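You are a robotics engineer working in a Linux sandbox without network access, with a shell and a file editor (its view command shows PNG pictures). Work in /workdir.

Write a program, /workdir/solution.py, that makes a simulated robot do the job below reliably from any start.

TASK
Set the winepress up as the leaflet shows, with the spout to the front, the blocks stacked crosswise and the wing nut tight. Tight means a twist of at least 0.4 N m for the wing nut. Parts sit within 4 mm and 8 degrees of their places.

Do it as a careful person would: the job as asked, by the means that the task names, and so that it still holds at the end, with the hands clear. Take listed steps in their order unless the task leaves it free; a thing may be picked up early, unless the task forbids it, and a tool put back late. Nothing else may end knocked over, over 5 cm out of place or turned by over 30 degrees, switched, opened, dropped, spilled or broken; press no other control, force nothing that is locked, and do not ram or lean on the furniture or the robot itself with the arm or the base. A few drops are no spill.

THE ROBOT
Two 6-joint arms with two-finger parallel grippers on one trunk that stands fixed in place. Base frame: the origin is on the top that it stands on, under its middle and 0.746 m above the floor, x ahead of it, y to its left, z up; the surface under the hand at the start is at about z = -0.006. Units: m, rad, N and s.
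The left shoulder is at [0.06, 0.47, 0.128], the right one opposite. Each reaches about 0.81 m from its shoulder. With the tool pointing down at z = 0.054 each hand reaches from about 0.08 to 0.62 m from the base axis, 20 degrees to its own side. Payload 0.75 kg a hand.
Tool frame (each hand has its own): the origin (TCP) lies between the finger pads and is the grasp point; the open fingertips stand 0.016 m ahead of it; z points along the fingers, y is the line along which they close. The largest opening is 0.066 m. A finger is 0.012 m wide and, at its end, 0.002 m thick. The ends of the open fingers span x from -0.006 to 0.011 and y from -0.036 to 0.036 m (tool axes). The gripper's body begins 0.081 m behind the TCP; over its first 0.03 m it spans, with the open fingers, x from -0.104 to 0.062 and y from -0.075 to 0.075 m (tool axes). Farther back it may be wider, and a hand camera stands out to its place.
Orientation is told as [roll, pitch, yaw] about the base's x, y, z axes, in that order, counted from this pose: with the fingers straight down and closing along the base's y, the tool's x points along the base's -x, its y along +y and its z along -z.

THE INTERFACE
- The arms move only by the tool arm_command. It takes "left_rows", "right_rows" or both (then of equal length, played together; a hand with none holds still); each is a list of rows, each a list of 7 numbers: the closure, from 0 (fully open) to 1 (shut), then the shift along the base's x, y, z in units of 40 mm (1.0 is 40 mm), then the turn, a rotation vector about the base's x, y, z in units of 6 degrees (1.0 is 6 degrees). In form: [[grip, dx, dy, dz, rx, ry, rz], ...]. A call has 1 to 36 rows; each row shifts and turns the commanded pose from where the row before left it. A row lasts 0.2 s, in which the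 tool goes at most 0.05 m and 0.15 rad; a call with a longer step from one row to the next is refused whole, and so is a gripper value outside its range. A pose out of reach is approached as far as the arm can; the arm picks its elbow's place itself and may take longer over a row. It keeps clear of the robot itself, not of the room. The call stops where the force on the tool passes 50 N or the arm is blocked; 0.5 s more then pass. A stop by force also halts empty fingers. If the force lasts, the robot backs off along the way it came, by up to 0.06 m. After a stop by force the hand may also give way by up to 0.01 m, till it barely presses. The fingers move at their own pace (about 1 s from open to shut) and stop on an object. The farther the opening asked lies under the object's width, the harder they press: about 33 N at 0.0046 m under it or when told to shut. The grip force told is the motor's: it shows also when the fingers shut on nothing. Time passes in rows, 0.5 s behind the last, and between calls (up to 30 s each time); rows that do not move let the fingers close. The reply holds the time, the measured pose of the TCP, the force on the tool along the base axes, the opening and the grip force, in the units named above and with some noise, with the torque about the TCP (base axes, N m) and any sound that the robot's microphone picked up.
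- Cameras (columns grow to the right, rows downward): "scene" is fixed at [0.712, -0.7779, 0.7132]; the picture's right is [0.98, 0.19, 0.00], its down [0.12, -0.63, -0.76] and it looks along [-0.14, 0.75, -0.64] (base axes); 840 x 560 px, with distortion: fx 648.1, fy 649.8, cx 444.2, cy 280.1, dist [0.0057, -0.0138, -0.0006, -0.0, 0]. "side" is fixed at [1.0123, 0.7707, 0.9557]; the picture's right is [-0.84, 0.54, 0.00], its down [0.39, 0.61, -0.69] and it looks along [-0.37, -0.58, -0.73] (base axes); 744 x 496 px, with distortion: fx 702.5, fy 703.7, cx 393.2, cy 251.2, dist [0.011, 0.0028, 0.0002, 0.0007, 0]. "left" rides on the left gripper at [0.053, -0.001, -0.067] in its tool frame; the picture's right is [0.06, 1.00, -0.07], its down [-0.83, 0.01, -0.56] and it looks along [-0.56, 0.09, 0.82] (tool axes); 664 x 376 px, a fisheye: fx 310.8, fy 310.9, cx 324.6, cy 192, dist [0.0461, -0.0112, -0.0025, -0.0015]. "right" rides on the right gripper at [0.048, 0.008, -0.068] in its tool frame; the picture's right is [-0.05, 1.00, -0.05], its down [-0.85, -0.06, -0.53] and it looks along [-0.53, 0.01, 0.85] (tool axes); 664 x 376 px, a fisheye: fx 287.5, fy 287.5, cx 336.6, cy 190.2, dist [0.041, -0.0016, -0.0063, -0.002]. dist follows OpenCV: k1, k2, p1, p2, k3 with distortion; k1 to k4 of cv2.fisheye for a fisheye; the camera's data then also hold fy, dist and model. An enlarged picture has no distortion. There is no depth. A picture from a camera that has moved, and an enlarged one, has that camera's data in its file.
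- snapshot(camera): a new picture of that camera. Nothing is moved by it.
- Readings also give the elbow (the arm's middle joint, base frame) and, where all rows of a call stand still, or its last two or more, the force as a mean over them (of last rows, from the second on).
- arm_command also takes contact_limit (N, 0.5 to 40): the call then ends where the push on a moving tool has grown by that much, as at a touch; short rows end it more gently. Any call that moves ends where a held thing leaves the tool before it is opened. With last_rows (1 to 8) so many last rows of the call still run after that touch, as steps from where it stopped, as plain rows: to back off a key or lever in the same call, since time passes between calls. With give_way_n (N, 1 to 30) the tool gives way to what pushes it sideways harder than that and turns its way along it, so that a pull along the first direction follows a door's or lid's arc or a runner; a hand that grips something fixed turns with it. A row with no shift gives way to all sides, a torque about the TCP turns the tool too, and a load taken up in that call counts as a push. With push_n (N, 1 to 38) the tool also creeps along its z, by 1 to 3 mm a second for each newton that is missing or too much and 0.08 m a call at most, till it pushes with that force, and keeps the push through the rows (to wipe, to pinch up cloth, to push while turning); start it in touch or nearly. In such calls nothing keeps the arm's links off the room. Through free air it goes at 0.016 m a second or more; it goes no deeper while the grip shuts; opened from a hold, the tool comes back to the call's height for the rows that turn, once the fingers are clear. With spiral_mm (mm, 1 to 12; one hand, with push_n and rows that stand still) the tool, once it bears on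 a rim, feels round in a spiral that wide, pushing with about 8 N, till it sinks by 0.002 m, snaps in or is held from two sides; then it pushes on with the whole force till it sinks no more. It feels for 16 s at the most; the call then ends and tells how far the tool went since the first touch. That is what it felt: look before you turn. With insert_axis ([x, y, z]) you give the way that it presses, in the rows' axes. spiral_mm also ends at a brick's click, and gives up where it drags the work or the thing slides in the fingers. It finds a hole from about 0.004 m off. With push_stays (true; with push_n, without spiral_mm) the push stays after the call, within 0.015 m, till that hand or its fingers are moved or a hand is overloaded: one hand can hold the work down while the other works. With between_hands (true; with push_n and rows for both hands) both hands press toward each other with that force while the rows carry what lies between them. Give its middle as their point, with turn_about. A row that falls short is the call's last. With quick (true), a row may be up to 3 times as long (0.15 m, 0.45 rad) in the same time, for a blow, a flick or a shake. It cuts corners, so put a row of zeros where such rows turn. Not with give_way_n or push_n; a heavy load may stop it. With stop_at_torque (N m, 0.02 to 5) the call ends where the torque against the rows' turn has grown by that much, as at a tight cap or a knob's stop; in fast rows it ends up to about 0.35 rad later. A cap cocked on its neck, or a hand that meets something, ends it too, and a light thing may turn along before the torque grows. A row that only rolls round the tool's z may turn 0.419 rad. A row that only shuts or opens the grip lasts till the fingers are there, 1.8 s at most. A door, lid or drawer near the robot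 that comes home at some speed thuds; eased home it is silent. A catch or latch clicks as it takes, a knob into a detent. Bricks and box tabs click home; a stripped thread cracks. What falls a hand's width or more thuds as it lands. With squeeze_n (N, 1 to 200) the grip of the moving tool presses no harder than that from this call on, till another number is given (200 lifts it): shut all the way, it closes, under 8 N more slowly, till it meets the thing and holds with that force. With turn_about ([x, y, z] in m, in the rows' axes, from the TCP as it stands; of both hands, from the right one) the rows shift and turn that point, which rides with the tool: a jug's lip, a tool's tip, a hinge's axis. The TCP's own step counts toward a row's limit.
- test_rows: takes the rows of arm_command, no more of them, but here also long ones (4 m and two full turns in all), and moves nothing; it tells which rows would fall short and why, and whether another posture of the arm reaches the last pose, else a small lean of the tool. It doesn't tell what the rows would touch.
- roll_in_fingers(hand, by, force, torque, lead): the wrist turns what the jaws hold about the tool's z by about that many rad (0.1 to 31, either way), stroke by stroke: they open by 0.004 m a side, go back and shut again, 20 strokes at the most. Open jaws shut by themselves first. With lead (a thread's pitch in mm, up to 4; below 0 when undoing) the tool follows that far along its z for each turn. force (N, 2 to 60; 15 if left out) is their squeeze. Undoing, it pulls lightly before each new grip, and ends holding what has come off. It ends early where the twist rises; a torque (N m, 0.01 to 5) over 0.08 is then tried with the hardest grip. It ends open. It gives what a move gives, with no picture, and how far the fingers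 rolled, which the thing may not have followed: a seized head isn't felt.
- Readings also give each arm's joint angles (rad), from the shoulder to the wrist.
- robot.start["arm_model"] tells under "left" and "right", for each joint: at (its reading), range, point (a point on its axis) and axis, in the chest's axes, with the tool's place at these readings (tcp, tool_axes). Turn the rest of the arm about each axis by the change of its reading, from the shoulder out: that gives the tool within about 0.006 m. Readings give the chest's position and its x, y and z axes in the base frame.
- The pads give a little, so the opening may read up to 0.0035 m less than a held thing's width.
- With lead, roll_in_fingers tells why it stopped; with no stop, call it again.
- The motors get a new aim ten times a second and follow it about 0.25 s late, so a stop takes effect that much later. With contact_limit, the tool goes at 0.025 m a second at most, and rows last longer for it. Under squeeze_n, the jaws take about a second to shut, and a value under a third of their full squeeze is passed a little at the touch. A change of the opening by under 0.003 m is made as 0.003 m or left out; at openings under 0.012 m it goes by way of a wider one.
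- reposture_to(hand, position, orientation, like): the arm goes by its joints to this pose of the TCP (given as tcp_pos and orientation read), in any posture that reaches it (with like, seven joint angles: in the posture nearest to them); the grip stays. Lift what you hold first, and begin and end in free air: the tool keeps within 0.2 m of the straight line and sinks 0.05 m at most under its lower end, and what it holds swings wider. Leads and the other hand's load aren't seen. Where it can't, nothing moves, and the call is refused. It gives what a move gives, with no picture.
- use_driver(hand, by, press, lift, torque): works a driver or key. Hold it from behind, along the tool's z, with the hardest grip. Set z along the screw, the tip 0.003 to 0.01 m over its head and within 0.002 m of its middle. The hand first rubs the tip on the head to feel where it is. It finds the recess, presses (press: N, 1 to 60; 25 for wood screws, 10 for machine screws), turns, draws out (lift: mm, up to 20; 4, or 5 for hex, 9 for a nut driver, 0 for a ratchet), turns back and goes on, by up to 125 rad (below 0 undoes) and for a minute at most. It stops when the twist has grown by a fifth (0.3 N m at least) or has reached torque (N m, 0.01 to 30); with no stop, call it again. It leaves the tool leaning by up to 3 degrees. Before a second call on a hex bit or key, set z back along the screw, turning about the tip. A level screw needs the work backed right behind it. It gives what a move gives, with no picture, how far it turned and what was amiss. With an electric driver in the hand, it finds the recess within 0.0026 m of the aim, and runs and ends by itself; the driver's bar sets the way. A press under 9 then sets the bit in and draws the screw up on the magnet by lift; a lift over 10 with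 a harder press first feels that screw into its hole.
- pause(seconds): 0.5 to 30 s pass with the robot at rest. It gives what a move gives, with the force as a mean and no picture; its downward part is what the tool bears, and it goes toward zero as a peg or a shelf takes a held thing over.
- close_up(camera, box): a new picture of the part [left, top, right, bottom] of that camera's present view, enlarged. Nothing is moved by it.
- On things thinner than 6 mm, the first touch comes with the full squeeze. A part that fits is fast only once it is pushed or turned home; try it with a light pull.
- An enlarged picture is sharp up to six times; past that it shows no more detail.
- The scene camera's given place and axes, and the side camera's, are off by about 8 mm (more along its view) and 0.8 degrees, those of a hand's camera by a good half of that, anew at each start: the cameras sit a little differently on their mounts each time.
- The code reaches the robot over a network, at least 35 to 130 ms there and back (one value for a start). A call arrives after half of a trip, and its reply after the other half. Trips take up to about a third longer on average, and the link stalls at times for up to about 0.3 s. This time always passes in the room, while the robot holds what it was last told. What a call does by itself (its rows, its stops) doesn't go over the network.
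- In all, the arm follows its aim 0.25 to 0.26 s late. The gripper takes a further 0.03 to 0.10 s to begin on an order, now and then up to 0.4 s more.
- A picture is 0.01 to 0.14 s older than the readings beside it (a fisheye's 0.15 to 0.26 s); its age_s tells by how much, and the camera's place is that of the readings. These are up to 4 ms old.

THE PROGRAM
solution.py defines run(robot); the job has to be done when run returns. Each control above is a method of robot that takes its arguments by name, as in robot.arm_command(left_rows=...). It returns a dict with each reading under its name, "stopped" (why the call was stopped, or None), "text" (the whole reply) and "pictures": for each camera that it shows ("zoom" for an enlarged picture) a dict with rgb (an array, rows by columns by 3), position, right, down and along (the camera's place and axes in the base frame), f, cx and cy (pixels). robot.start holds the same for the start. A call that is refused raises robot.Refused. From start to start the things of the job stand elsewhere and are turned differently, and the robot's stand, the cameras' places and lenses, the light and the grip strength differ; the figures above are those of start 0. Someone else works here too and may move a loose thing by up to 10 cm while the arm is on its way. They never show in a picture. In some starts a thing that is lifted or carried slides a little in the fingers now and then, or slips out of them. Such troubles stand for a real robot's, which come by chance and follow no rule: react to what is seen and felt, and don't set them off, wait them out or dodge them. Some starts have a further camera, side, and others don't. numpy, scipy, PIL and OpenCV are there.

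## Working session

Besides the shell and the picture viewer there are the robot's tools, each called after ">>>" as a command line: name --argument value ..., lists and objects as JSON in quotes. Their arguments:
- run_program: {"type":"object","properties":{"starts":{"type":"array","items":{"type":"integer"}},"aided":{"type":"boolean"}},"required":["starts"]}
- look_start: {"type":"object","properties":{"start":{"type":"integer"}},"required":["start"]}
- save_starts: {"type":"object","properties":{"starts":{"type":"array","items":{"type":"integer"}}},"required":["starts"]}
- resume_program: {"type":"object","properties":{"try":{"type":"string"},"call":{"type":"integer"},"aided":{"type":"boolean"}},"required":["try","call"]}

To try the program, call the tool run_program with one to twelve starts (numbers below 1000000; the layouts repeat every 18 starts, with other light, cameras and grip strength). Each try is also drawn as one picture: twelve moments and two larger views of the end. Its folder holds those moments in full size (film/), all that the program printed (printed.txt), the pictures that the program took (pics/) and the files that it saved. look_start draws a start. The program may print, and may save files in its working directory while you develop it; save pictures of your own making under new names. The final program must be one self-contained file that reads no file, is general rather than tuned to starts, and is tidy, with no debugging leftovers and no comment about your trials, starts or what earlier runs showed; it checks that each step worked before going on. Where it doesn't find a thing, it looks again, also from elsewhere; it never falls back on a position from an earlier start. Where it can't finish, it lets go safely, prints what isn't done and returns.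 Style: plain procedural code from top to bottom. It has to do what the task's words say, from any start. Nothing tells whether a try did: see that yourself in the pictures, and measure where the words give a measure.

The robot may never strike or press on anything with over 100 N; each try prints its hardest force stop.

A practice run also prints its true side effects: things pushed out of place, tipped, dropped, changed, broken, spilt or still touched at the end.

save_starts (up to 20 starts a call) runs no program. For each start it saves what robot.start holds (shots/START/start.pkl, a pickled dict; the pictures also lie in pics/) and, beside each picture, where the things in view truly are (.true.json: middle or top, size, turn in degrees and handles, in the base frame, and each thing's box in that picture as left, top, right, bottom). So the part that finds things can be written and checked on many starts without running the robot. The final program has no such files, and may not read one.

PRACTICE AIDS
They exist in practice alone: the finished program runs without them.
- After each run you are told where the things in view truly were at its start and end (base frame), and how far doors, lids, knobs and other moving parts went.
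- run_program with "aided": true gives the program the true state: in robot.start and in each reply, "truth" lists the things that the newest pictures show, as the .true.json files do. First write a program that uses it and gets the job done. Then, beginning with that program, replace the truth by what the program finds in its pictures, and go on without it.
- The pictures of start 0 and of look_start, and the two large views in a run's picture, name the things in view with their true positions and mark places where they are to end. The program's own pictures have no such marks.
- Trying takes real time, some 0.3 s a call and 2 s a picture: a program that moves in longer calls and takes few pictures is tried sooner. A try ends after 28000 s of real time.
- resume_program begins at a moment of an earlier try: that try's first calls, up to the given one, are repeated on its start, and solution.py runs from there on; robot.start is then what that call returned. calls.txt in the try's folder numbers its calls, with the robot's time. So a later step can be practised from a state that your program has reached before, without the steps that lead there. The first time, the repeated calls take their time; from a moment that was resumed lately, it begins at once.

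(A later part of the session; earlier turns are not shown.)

```bash
cd /workdir && cat >> dev/off.py <<'E'
def drives(run):
    f=open(f'/workdir/runs/{run}/drives.pkl','rb'); L=[]
    while True:
        try: L.append(pickle.load(f))
        except EOFError: return L
E
cat > tmp/t.py <<'E'
exec(open('/workdir/dev/off.py').read())
restore('013_start18','end')
for d in drives('013_start18'):
    if d['c']<50: continue
    weight=lambda h:d['w']; b=torque_bounds(d['h'],d['q'])
    print(d['c'],d['h'][0],str(d['held'])[:3],[n for n in d['by'] if n in('travel','settle','sinks','release')][-1:],d['senses'][:3].astype(int),'tau',d['tau'][1:3],'K(aim-q)',((d['aim']-d['q'])*STIFFNESS)[1:3],'b',b[:,1],'trim',(np.zeros((2,6))+d['trim'])[:,1],'short',((d['path'][-1]-d['q'])*STIFFNESS)[:3].round(1))
E
python3 tmp/t.py
```

```text
53 r pan ['settle'] [ 1  0 -1] tau [ 0.94 -2.42] K(aim-q) [ 1.12 -2.06] b [-4.57  1.12] trim [-0.2   0.15] short [ 0.3 -0.2  1.5]
54 r pan ['settle'] [1 0 1] tau [0.38 0.86] K(aim-q) [0.89 0.66] b [-4.57  1.12] trim [-0.19  0.14] short [-0.1 -0.2 -0.3]
58 r pan ['sinks'] [0 1 1] tau [1.23 1.01] K(aim-q) [0.84 4.14] b [-4.58  1.12] trim [-0.18  0.13] short [-0.3 -0.4  3.2]
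61 r pan ['sinks'] [-1  1  1] tau [1.17 1.11] K(aim-q) [1.04 0.07] b [-4.58  1.12] trim [-0.21 -0.08] short [ 0.1  0.  -1.2]
64 r pan ['sinks'] [1 1 1] tau [1.08 1.18] K(aim-q) [ 2.51 -4.47] b [-4.55  1.11] trim [-0.2  -0.07] short [-0.1  1.5 -5.4]
67 r pan ['sinks'] [0 1 1] tau [1.23 1.23] K(aim-q) [ 2.12 -0.83] b [-4.57  1.12] trim [-0.04  0.66] short [-0.4  0.3 -1.5]
70 r pan [] [-1  1 -1] tau [ 2.04 -0.95] K(aim-q) [ 1.72 -1.37] b [-4.59  1.12] trim [-0.01  0.8 ] short [ 0.1 -0.2  1.8]
71 r Non ['release'] [0 0 0] tau [ 2.19 -0.63] K(aim-q) [ 1.89 -1.13] b [-3.4   1.92] trim [-0.01  0.8 ] short [0. 0. 0.]
73 r Non ['release'] [-1 -1  1] tau [-3.57  1.26] K(aim-q) [-3.39  3.93] b [-3.28  1.88] trim [-0.01  0.8 ] short [-0.8 -0.1  3. ]
78 r Non ['travel'] [ 1 -1  1] tau [-2.3  1.6] K(aim-q) [-3.76  9.94] b [-2.09  1.47] trim [-0.01  0.8 ] short [-0.6 -1.7  9. ]
80 l Non ['travel'] [ 1  1 -1] tau [ 1.58 -1.82] K(aim-q) [-0.06 -1.1 ] b [-3.42  1.92] trim [-0.37 -0.92] short [-1.5 -1.1  0.7]
83 l Non ['settle'] [-1  1  1] tau [1.6 1.6] K(aim-q) [0.81 3.23] b [-3.38  1.91] trim [-0.45 -1.4 ] short [-0.7  0.3  1.2]
84 l Non ['settle'] [-1  1  1] tau [1.75 1.64] K(aim-q) [0.9 2.6] b [-3.38  1.91] trim [-0.4  -1.18] short [-0.4  0.2  0.2]
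85 l Non ['settle'] [-1  1  1] tau [1.73 1.66] K(aim-q) [1.84 0.76] b [-3.36  1.9 ] trim [-0.36 -1.04] short [ 0.2  1.  -1.6]
87 l bas [] [ 0 -1 -1] tau [-7.04 -4.43] K(aim-q) [-6.3  -1.54] b [-5.75  0.32] trim [-0.25 -0.5 ] short [ 0.1 -0.3  1.7]
90 l bas ['travel'] [-1  1  1] tau [-0.81 -0.09] K(aim-q) [-2.95  8.93] b [-6.22  0.39] trim [-0.25 -0.5 ] short [ 0.7 -2.6  8.1]
93 l bas ['settle'] [ 0 -1  1] tau [-6.56 -0.32] K(aim-q) [-7.12  0.69] b [-6.19  0.38] trim [-0.4  -1.27] short [ 0.3 -0.5 -0.7]
94 l bas ['settle'] [ 1 -1 -1] tau [-6.54 -4.18] K(aim-q) [-7.52 -3.31] b [-6.2   0.38] trim [-0.65 -1.26] short [ 0.2 -0.7 -0.2]
95 l bas ['settle'] [ 0 -1  0] tau [-7.26 -3.85] K(aim-q) [-7.86 -3.24] b [-6.2   0.38] trim [-0.95 -1.27] short [ 0.2 -0.7 -0.1]
96 l bas ['settle'] [ 0 -1  0] tau [-7.24 -4.01] K(aim-q) [-7.99 -2.63] b [-6.21  0.37] trim [-1.26 -1.28] short [ 0.4 -0.5  0.5]
97 l bas [] [1 1 1] tau [-0.01  0.7 ] K(aim-q) [-0.47  0.62] b [-6.2   0.37] trim [-1.46 -1.27] short [ 0.3  0.4 -0.4]
98 l Non ['release'] [0 0 0] tau [1.67 2.55] K(aim-q) [-0.17  0.2 ] b [-3.71  2.02] trim [-1.46 -1.27] short [ 0.1  0.1 -0.5]
100 l Non ['release'] [-1 -1 -1] tau [-3.48 -2.25] K(aim-q) [-4.48 -1.66] b [-3.65  2.  ] trim [-1.46 -1.27] short [-0.3  0.6  0.1]
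104 l Non ['travel'] [ 1 -1  1] tau [-2.16  1.58] K(aim-q) [-2.93 20.39] b [-1.96  1.42] trim [-1.46 -1.27] short [-4.6  0.5 18.4]
106 r Non ['travel'] [-1  1 -1] tau [ 1.99 -1.71] K(aim-q) [-0.05 -3.46] b [-3.64  2.  ] trim [-0.81  0.6 ] short [-0.7 -2.6 -1.2]
109 r Non ['settle'] [-1  1 -1] tau [ 2.11 -1.83] K(aim-q) [ 1.32 -3.2 ] b [-3.8   2.06] trim [-0.93 -0.23] short [-0.1 -0.5 -0.6]
110 r Non ['settle'] [-1  1 -1] tau [ 2.13 -1.8 ] K(aim-q) [ 1.86 -4.68] b [-3.85  2.07] trim [-0.93 -0.47] short [-0.2  0.3 -2. ]
112 r bas [] [ 0 -1 -1] tau [-12.23  -4.98] K(aim-q) [-12.18  -3.34] b [-7.25 -0.16] trim [-0.86 -0.32] short [ 0.8 -4.1  1.9]
```

View /workdir/runs/013_start18/film/11_182s.png

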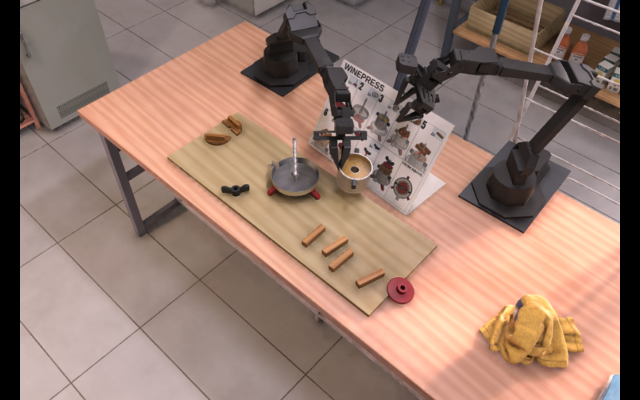

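```bash
cd /workdir && wc -l src/*.py dev/*.py && cat src/a_geometry.py src/b_shapes.py
```

```text
   149 src/a_geometry.py
   295 src/b_shapes.py
   251 src/c_vision.py
   228 src/e_motion.py
   149 src/f_plan.py
   194 src/g_skills.py
   120 src/h_nut.py
    14 src/z_run.py
   120 dev/base.py
    63 dev/calib.py
    18 dev/cheat.py
    13 dev/e1.py
    49 dev/e2.py
    47 dev/e3.py
    29 dev/e4.py
    28 dev/e5.py
    17 dev/e6.py
    13 dev/ed.py
    82 dev/geo.py
    62 dev/hooks.py
    58 dev/kin.py
     9 dev/kin2.py
    24 dev/kin3.py
    24 dev/kin4.py
    20 dev/off.py
    21 dev/plansim.py
    12 dev/show.py
  1400 dev/sol.py
    41 dev/srv.py
    21 dev/tools.py
   109 dev/vis0.py
  3680 total
"""Sets the winepress up: pan, basket, half moons, crossed blocks, plate and a tight wing nut.

One Kalman filter holds the places of the things and cameras and the errors of the arms. It is fed by
fitting edge models of the things to the pictures. Poses are 4 x 4 matrices; units are m and rad.
"""
import cv2
import numpy as np
from scipy.spatial import cKDTree
from scipy.spatial.transform import Rotation

X, Y, Z = np.eye(3)
DEG = np.pi / 180
HANDS = ("left", "right")


# ---------------------------------------------------------------- poses

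def turn(vector):
    return Rotation.from_rotvec(vector).as_matrix()


def frame(place=(0, 0, 0), axes=np.eye(3)):
    place, axes = np.asarray(place, float), np.asarray(axes)
    pose = np.zeros(np.broadcast_shapes(place.shape[:-1], axes.shape[:-2]) + (4, 4))
    pose[..., :3, :3], pose[..., :3, 3], pose[..., 3, 3] = axes, place, 1
    return pose


def about(axis, angle):
    """The turn about a unit axis as a pose, for one angle or for many."""
    angle, cross = np.asarray(angle)[..., None, None], np.cross(np.eye(3), axis)
    return frame(axes=np.eye(3) + np.sin(angle) * cross + (1 - np.cos(angle)) * (cross @ cross))


def inverse(pose):
    return np.linalg.inv(pose)


def apply(pose, points):
    return points @ np.swapaxes(pose[..., :3, :3], -1, -2) + (pose[:3, 3] if pose.ndim == 2 else pose[..., None, :3, 3])


def nudged(pose, step):
    """The pose shifted, and turned about its own origin, by six numbers in its parent's axes."""
    return frame(pose[..., :3, 3] + step[..., :3], turn(step[..., 3:]) @ pose[..., :3, :3])


def difference(pose, origin):
    return np.r_[pose[:3, 3] - origin[:3, 3], Rotation.from_matrix(pose[:3, :3] @ origin[:3, :3].T).as_rotvec()]


def raised(pose, height):
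    return frame(Z * height) @ pose


def norm(vector):
    return np.linalg.norm(vector, axis=-1)


def unit(vector):
    return vector / np.maximum(norm(vector), 1e-12)[..., None]


def heading(pose):
    return np.arctan2(pose[1, 0], pose[0, 0])


def wrapped(angle, period=2 * np.pi):
    return (angle + period / 2) % period - period / 2


# ---------------------------------------------------------------- shapes, given in mm

def edge(start, end, face_a, face_b, spacing=2.0):
    """Samples of a straight edge: point, direction and the normals of the two faces that meet in it."""
    count = max(1, round(norm(end - start) / spacing))
    points = start + (np.arange(count)[:, None] + 0.5) / count * (end - start)
    return np.stack(np.broadcast_arrays(points, unit(end - start), face_a, face_b), 1)


def loft(low, high):
    """Edge samples and triangles of the solid between two polygons in space."""
    low, high = np.array(low, float), np.array(high, float)
    if np.cross(low, np.roll(low, -1, 0)).sum(0) @ (high - low).sum(0) < 0:
        low, high = high, low
    low_next, high_next = np.roll(low, -1, 0), np.roll(high, -1, 0)
    sides = unit(np.cross(high_next - low, high - low_next))
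    bottom, top = unit(np.cross(low_next, low).sum(0)), unit(np.cross(high, high_next).sum(0))
    edges, faces = [], []
    for i, (a, b, c, d) in enumerate(zip(low, low_next, high_next, high)):
        edges += [edge(a, b, sides[i], bottom), edge(d, c, sides[i], top), edge(a, d, sides[i - 1], sides[i])]
        faces += [[a, b, c], [a, c, d], [high.mean(0), d, c], [low.mean(0), b, a]]
    return np.concatenate(edges), np.array(faces)


def prism(outline, low, high):
    return loft([(*p, low) for p in outline], [(*p, high) for p in outline])


def box(x0, x1, y0, y1, z0, z1):
    return prism([(x0, y0), (x1, y0), (x1, y1), (x0, y1)], z0, z1)


def fin(outline, width, degrees):
    """An upright slab with a (radius, height) outline that points the given way."""
    return loft(*[apply(about(Z, degrees * DEG), np.array([(r, y, z) for r, z in outline])) for y in (-width / 2, width / 2)])


def swept(point, angles):
    return np.c_[point[0] * np.cos(angles), point[0] * np.sin(angles), np.full(len(angles), point[1])]


def lathe(outline, gap=0.0):
    """A (radius, height) outline swept about z, but for a gap around -y."""
    outline = np.array(outline, float)
    following = np.roll(outline, -1, 0)
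    along = unit(following - outline)
    outward = along[:, ::-1] * [1, -1]
    facets = np.linspace(gap, 2 * np.pi - gap, 49) - np.pi / 2
    middles = (facets[1:] + facets[:-1]) / 2
    edges, faces = [], []
    for i, (a, b) in enumerate(zip(outline, following)):
        ring_a, ring_b = swept(a, facets[::2]), swept(b, facets[::2])
        if a[0] > 0:
            angles = np.linspace(facets[0], facets[-1], max(16, round(np.pi * a[0])), endpoint=False)
            edges.append(np.stack([swept(a, angles), swept((1, 0), angles + np.pi / 2),
                                   swept(outward[i - 1], angles), swept(outward[i], angles)], 1))
            faces.append(np.stack([ring_a[:-1], ring_a[1:], ring_b[1:]], 1))
        if b[0] > 0:
            faces.append(np.stack([ring_a[:-1], ring_b[1:], ring_b[:-1]], 1))
        if a[0] > 0 and abs(outward[i, 0]) > 0.3:
            for point in np.linspace(a, b, 2 * max(1, round(norm(b - a) / 2)) + 1)[1::2]:
                edges.append(np.stack([swept(point, middles), swept(along[i], middles),
                                       swept(outward[i], facets[:-1]), swept(outward[i], facets[1:])], 1))
    return np.concatenate(edges), np.concatenate(faces)


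def shape(*pieces, size=(0, 0, 0), grain=0.002):
    """Edges to fit, faces that hide and skin points to keep clear of. size tells which factors scale its axes."""
    edges = np.concatenate([piece[0] for piece in pieces])
    faces = np.concatenate([piece[1] for piece in pieces]) / 1000
    areas = norm(np.cross(faces[:, 1] - faces[:, 0], faces[:, 2] - faces[:, 0])) / 2
    random = np.random.default_rng(0)
    chosen = random.choice(faces, int(areas.sum() / grain ** 2), p=areas / areas.sum())
    skin = np.einsum("ni,nij->nj", random.dirichlet((1, 1, 1), len(chosen)), chosen)
    return {"points": edges[:, 0] / 1000, "along": edges[:, 1], "face_a": edges[:, 2], "face_b": edges[:, 3],
            "sharp": (edges[:, 2] * edges[:, 3]).sum(1) < 0.8, "faces": faces, "skin": skin, "size": list(size)}


def half_moon():
    rim, notch = np.arccos(1.2 / 47.9), np.arccos(1.2 / 7.9)
    outline = np.r_[swept((47.9, 0), np.linspace(-rim, rim, 25)), swept((7.9, 0), np.linspace(notch, -notch, 7))]
    return shape(prism(outline[:, :2], 0.5, 9.9), box(18.3, 31.9, -32.5, 32.5, 9.9, 29.7))


def finger(side):
    """A shut finger in the tool's axes. Only the edges of its tapered end are fitted."""
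    sections = []
    for x0, x1, outer, z in ((-1.5, 8.3, 1.67, 16.15), (-17.7, 17, 21.4, -28), (-21, 21, 25, -36),
                             (-24, 31, 26.5, -41), (-26, 34, 26.5, -50), (-20, 26, 26.5, -58), (-18, 24, 26.5, -72)):
        inner = 0.102 * (16.15 - z)
        sections.append([(x0, side * inner, z), (x1, side * inner, z), (x1, side * outer, z), (x0, side * outer, z)])
    pieces = [loft(low, high) for low, high in zip(sections, sections[1:])]
    return shape(*[(edges[edges[:, 0, 2] > -26], faces) for edges, faces in pieces], size=(3, 3, 3))


LEG = [(50, 15.6), (83.5, 1.3), (96.4, 1.3), (96.4, 3.3), (89.2, 15.8), (56, 31.3)]
WING = [(14, 4.7), (42.3, 12.8), (44.4, 16.8), (44.4, 30.1), (40.5, 33.5), (29.9, 33.5), (14, 20.6)]
SHAPES = {
    "stand": shape(lathe([(0, 25), (59.3, 25), (59.3, 33.3), (5.8, 33.3), (5.8, 210), (3.5, 214.2), (0, 214.2)]),
                   fin(LEG, 17, 90), fin(LEG, 17, 210), fin(LEG, 17, 330)),
    "pan": shape(lathe([(72.4, 4), (72.4, 1.8), (75.1, 1.8), (77.8, 23.9), (75.2, 23.9)], gap=0.122),
                 lathe([(6.8, 1.8), (73.4, 1.8), (73.4, 4), (11.9, 4), (11.9, 24), (9.7, 28.2), (6.8, 28.2)]),
                 box(-11.6, -9.1, -103.5, -76, 1.8, 16), box(9.1, 11.6, -103.5, -76, 1.8, 16), box(-9.1, 9.1, -103.5, -74, 1.8, 4)),
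    "basket": shape(lathe([(13.2, 0), (51.6, 0), (53.2, 74.9), (49.7, 74.9), (49.7, 57), (13.2, 57)]),
                    box(52, 74.7, -6.1, 6.1, 54.8, 73.2), box(-74.7, -52, -6.1, 6.1, 54.8, 73.2)),
    "moon": half_moon(),
    "block": shape(box(-43.6, 43.6, -9.7, 9.7, 0.4, 19.5)),
    "plate": shape(lathe([(6.7, 0), (39.8, 0), (39.8, 4.5), (37.9, 6.9), (14, 6.9), (14, 22.8), (6.7, 22.8)])),
    "nut": shape(lathe([(5.9, 0.5), (14.7, 0.5), (14.7, 22.2), (5.9, 22.2)]), fin(WING, 9.3, 0), fin(WING, 9.3, 180)),
    "board": shape(box(-405, 405, -154, 154, -11.5, 0), size=(1, 2, 3), grain=0.01),
    "leaflet": shape(fin([(-96.5, 3.5), (-95.3, 2.8), (54.3, 263.3), (53.1, 264)], 420.5, 90), size=(3, 3, 3), grain=0.005),
    "finger-": finger(-1),
    "finger+": finger(1),
}
MOONS = ("moon 1", "moon 2")
BLOCKS = ("block 1", "block 2", "block 3", "block 4")
PARTS = ("pan", "basket", *MOONS, *BLOCKS, "plate", "nut")
THINGS = ("board", "leaflet", "stand", *PARTS)
MASS = {"pan": 0.17, "basket": 0.43, "moon": 0.04, "block": 0.02, "plate": 0.2, "nut": 0.1, "stand": 0.0}
SPINDLE_TOP = 0.2145


def kind(name):
    return name.split()[0]


# ---------------------------------------------------------------- the arms

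SHOULDER = {"left": np.array([0.06, 0.47, 0.128]), "right": np.array([0.06, -0.47, 0.128])}
UPPER_ARM, FOREARM, HAND_LENGTH = np.array([0.05955, 0, 0.3]), 0.3, 0.19974
FINGERS_DOWN = about(Y, np.pi)
JOINT_SIGNS = {"left": np.array([-1, 1, 1, -1, 1, -1]), "right": np.ones(6)}


def links(hand, joints):
    """Poses of the upper arm, the forearm and the tool."""
    q = np.moveaxis(joints, -1, 0)
    upper = frame(SHOULDER[hand]) @ about(Z, q[0]) @ about(Y, q[1])
    fore = upper @ frame(UPPER_ARM) @ about(Y, q[2] - np.pi / 2)
    wrist = fore @ frame(X * FOREARM) @ about(X, q[3]) @ about(Y, q[4]) @ about(X, q[5])
    return upper, fore, wrist @ frame(X * HAND_LENGTH) @ about(Y, np.pi / 2)


def posture(hand, pose):
    """Joint angles for a tool pose, elbow up; not a number where the pose is out of reach."""
    wrist = pose[..., :3, 3] - HAND_LENGTH * pose[..., :3, 2] - SHOULDER[hand]
    reach, upper = norm(wrist), norm(UPPER_ARM)
    reach = np.where((reach > 0.1) & (reach < upper + FOREARM), reach, np.nan)
    rise = np.arcsin(wrist[..., 2] / reach)
    waist = np.arctan2(wrist[..., 1], wrist[..., 0])
    lean = np.arccos((upper ** 2 + reach ** 2 - FOREARM ** 2) / (2 * upper * reach))
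    slope = np.arccos((FOREARM ** 2 + reach ** 2 - upper ** 2) / (2 * FOREARM * reach)) - rise
    shoulder = np.arctan2(UPPER_ARM[2], UPPER_ARM[0]) - rise - lean
    rest = about(Y, -slope) @ about(Z, -waist) @ pose @ about(Y, -np.pi / 2)
    return np.stack([waist, shoulder, np.pi / 2 + slope - shoulder, np.arctan2(rest[..., 1, 0], -rest[..., 2, 0]),
                     np.arccos(np.clip(rest[..., 0, 0], -1, 1)), np.arctan2(rest[..., 0, 1], rest[..., 0, 2])], -1)


def jacobian(hand, joints):
    tool = links(hand, joints)[2]
    return np.stack([difference(moved, tool) for moved in links(hand, joints + 1e-6 * np.eye(6))[2]], 1) / 1e-6


def pointing(azimuth, tilt):
    """The tool's turn with the fingers tilted from straight down toward an azimuth and closing level."""
    return about(Z, azimuth) @ about(Y, -np.asarray(tilt)) @ FINGERS_DOWN


def bearing(hand, place):
    return np.arctan2(place[1] - SHOULDER[hand][1], place[0] - SHOULDER[hand][0])


# ---------------------------------------------------------------- what is believed

ENTRIES = (*THINGS, "scene", "side", "size", *[f"{what} {hand}" for hand in HANDS for what in ("camera", "joints", "base", "sway")])
SWAY = np.array([0.002] * 3 + [0.009] * 3)
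SLID = np.array([1, 1, 0, 0, 0, 15])
state = {}


class Trouble(Exception):
    """A step that did not work out."""


def entry(name):
    return slice(6 * ENTRIES.index(name), 6 * ENTRIES.index(name) + 6)


def reading(hand, what):
    return np.array(state["reply"][f"{hand}_{what}"])


def read_pose(hand):
    return frame(reading(hand, "tcp_pos"), Rotation.from_euler("xyz", reading(hand, "orientation")).as_matrix()) @ FINGERS_DOWN


def read_joints(hand):
    """The joint readings, refined by the pose reading, which has more digits."""
    coarse, fine = np.delete(reading(hand, "joint angles"), 2) * JOINT_SIGNS[hand], posture(hand, read_pose(hand))
    return fine if np.abs(fine - coarse).max() < 0.02 else coarse


def camera_pose(picture):
    axes = np.array([picture["right"], picture["down"], picture["along"]]).T
    return frame(picture["position"], Rotation.from_matrix(axes).as_matrix())


def begin(robot):
    count = 6 * len(ENTRIES)
    state.update(robot=robot, reply=robot.start, lenses=robot.start["pictures"], doubt=np.zeros((count, count)),
                 belief={}, holder={}, aim={}, stack=["stand"], closure=dict.fromkeys(HANDS, 0.0), trim=dict.fromkeys(HANDS, 0.0))
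    assume("size", np.array([0.97, 1, 1, 1, 1, 1]), [0.03, 0.03, 0.03, 0, 0, 0])
    for camera, picture in state["lenses"].items():
        if camera in HANDS:
            mount = inverse(read_pose(camera)) @ camera_pose(picture)
            assume(f"camera {camera}", mount, [0.003, 0.003, 0.006] + [0.006] * 3, mount[:3, :3])
            assume(f"joints {camera}", np.zeros(6), [0.015, 0.015, 0.02, 0.04, 0.04, 0.04])
            assume(f"base {camera}", np.zeros(6), [0.006] * 3 + [0.003] * 3)
            assume(f"sway {camera}", np.zeros(6), SWAY)
        else:
            assume(camera, camera_pose(picture), [0.006, 0.006, 0.011] + [0.01] * 3, camera_pose(picture)[:3, :3])


def assume(name, value, spread, axes=np.eye(3)):
    """Starts an entry anew, unrelated to all others."""
    root = np.kron(np.eye(2), axes) * spread
    state["belief"][name] = value
    state["doubt"][entry(name)] = state["doubt"][:, entry(name)] = 0
    state["doubt"][entry(name), entry(name)] = root @ root.T


def scale():
    return state["belief"]["size"][0]


def factors(name):
    return state["belief"]["size"][SHAPES[kind(name)]["size"]]


def known(names=THINGS):
    return [name for name in names if name in state["belief"]]


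def held(hand):
    return next((name for name, holder in state["holder"].items() if holder == hand), None)


def tool(hand, joints=None):
    """Where the tool truly is, now or at the given joint readings."""
    belief = state["belief"]
    joints = read_joints(hand) if joints is None else joints
    return nudged(links(hand, joints + belief[f"joints {hand}"])[2], belief[f"base {hand}"] + belief[f"sway {hand}"])


def joints_for(hand, pose):
    """The joint readings at which the tool truly has this pose."""
    belief = state["belief"]
    return posture(hand, nudged(pose, -belief[f"base {hand}"] - belief[f"sway {hand}"])) - belief[f"joints {hand}"]


def carrier(name):
    last_word = name.split()[-1]
    return last_word if last_word in HANDS else state["holder"].get(name)


def place(name):
    """The pose of a thing, a finger or a camera in the base frame."""
    hand = carrier(name)
    if name.startswith("finger"):
        return tool(hand) @ frame(Y * reading(hand, "finger_gap") / (2 if "+" in name else -2))
    return tool(hand) @ state["belief"][name] if hand else state["belief"][name]


def twist(pivot, axes=np.eye(3)):
    """Maps a shift and a turn about a pivot to the same motion told about the base's origin."""
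    return np.block([[axes, np.cross(np.eye(3), pivot) @ axes], [np.zeros((3, 3)), axes]])


def influence(name):
    """How each of the filter's numbers moves a thing, a finger or a camera."""
    hand, result = carrier(name), np.zeros((6, len(state["doubt"])))
    parent = tool(hand) if hand else np.eye(4)
    if hand:
        result[:, entry(f"base {hand}")] = result[:, entry(f"sway {hand}")] = twist(parent[:3, 3])
        result[:, entry(f"joints {hand}")] = twist(parent[:3, 3]) @ jacobian(hand, read_joints(hand))
    if name in ENTRIES:
        result[:, entry(name)] = twist(place(name)[:3, 3], parent[:3, :3])
    return result


def corrected(belief, change):
    return {name: nudged(value, change[entry(name)]) if value.ndim == 2 else value + change[entry(name)]
            for name, value in belief.items()}


def loosen(names, spread, pivot=None):
    """Allows that these things have moved together by about so much."""
    motion = twist(place(names[0])[:3, 3] if pivot is None else pivot) * spread
    root = np.zeros((len(state["doubt"]), 6))
    for name in names:
        root[entry(name)] = np.linalg.solve(influence(name)[:, entry(name)], motion)
    state["doubt"] = state["doubt"] + root @ root.T


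def hand_over(name, hand):
    """From now on the thing moves with this hand, or with none."""
    pose, before = place(name), influence(name)
    state["holder"][name] = hand
    state["belief"][name] = inverse(tool(hand)) @ pose if hand else pose
    after, change = influence(name), np.eye(len(state["doubt"]))
    change[entry(name)] += np.linalg.solve(after[:, entry(name)], before - after)
    state["doubt"] = change @ state["doubt"] @ change.T


def rest_on(name, support, height, centred=1.0):
    """Tells the filter that a thing lies level so high above another's origin, and how near to its axis."""
    pose = place(name)
    rows = (inverse(twist(pose[:3, 3])) @ (influence(name) - influence(support)))[:5]
    rows[2, entry("size").start] = -height
    noise = np.diag([centred, centred, 0.0005, 0.004, 0.004]) ** 2
    gain = state["doubt"] @ rows.T @ np.linalg.inv(rows @ state["doubt"] @ rows.T + noise)
    miss = difference(place(support) @ frame(Z * height * scale()), pose)[:5]
    miss[2] += miss[:2] @ place(support)[:2, 2]
    state["belief"] = corrected(state["belief"], gain @ miss)
    state["doubt"] = state["doubt"] - gain @ rows @ state["doubt"]


def note(reply):
    """Takes new readings. The part of an arm's error that goes with its posture fades as it moves."""
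    before = {hand: read_joints(hand) for hand in HANDS}
    state["reply"] = reply
    for hand in HANDS:
        kept, sway = np.exp(-norm(read_joints(hand) - before[hand]) / 1.5), entry(f"sway {hand}")
        state["belief"][f"sway {hand}"] = state["belief"][f"sway {hand}"] * kept
        state["doubt"][sway] *= kept
        state["doubt"][:, sway] *= kept
        state["doubt"][sway, sway] += np.diag(SWAY ** 2) * (1 - kept ** 2)


# ---------------------------------------------------------------- the room that the arms take up

def beads(*strings):
    """Rows of x, y, z and radius for strings of balls, each given in mm as (start, end, radius, count)."""
    return np.concatenate([np.linspace((*a, radius), (*b, radius), count) for a, b, radius, count in strings]) / 1000


UPPER_BEADS = beads(((0, 0, 0), (0, 0, 40), 62, 2), ((0, 0, 90), (0, 0, 240), 32, 7), ((5, 0, 285), (60, 0, 300), 55, 3))
FORE_BEADS = beads(((40, 0, 0), (60, 0, 0), 50, 2), ((100, 0, 0), (300, 0, 0), 33, 9))
HAND_BEADS = beads(((0, 0, -180), (0, 0, -150), 33, 2), ((-10, 0, -125), (-10, 0, -105), 28, 2), ((3, -62, -85), (3, 62, -85), 22, 9),
                   ((-52, 0, -121), (-60, 0, -121), 14, 2), ((-76, -10, -120), (-76, 10, -120), 16, 2),
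                   ((-95, -10, -108), (-95, 10, -108), 16, 2))
FINGER_BEADS = beads(((-10, 14, -32), (10, 14, -32), 10, 3), ((-15, 16, -48), (22, 16, -48), 12, 4), ((-7, 16, -64), (14, 16, -64), 12, 2))


def body(hand, joints, opening):
    """Centres and radii of balls that fill an arm, all but its fingertips, for one posture or for many."""
    upper, fore, _ = links(hand, joints + state["belief"][f"joints {hand}"])
    one_finger = FINGER_BEADS + [0, opening / 2, 0, 0]
    camera = [*apply(state["belief"][f"camera {hand}"], Z * -0.011), 0.0105]
    at_tool = np.vstack([HAND_BEADS, one_finger, one_finger * [1, -1, 1, 1], camera])
    groups = ((upper, UPPER_BEADS), (fore, FORE_BEADS), (tool(hand, joints), at_tool))
    return (np.concatenate([apply(pose, balls[:, :3]) for pose, balls in groups], -2),
            np.concatenate([balls[:, 3] for _, balls in groups]))


def fingers(hand):
    return [f"finger- {hand}", f"finger+ {hand}"]


def other(hand):
    return "left" if hand == "right" else "right"
```

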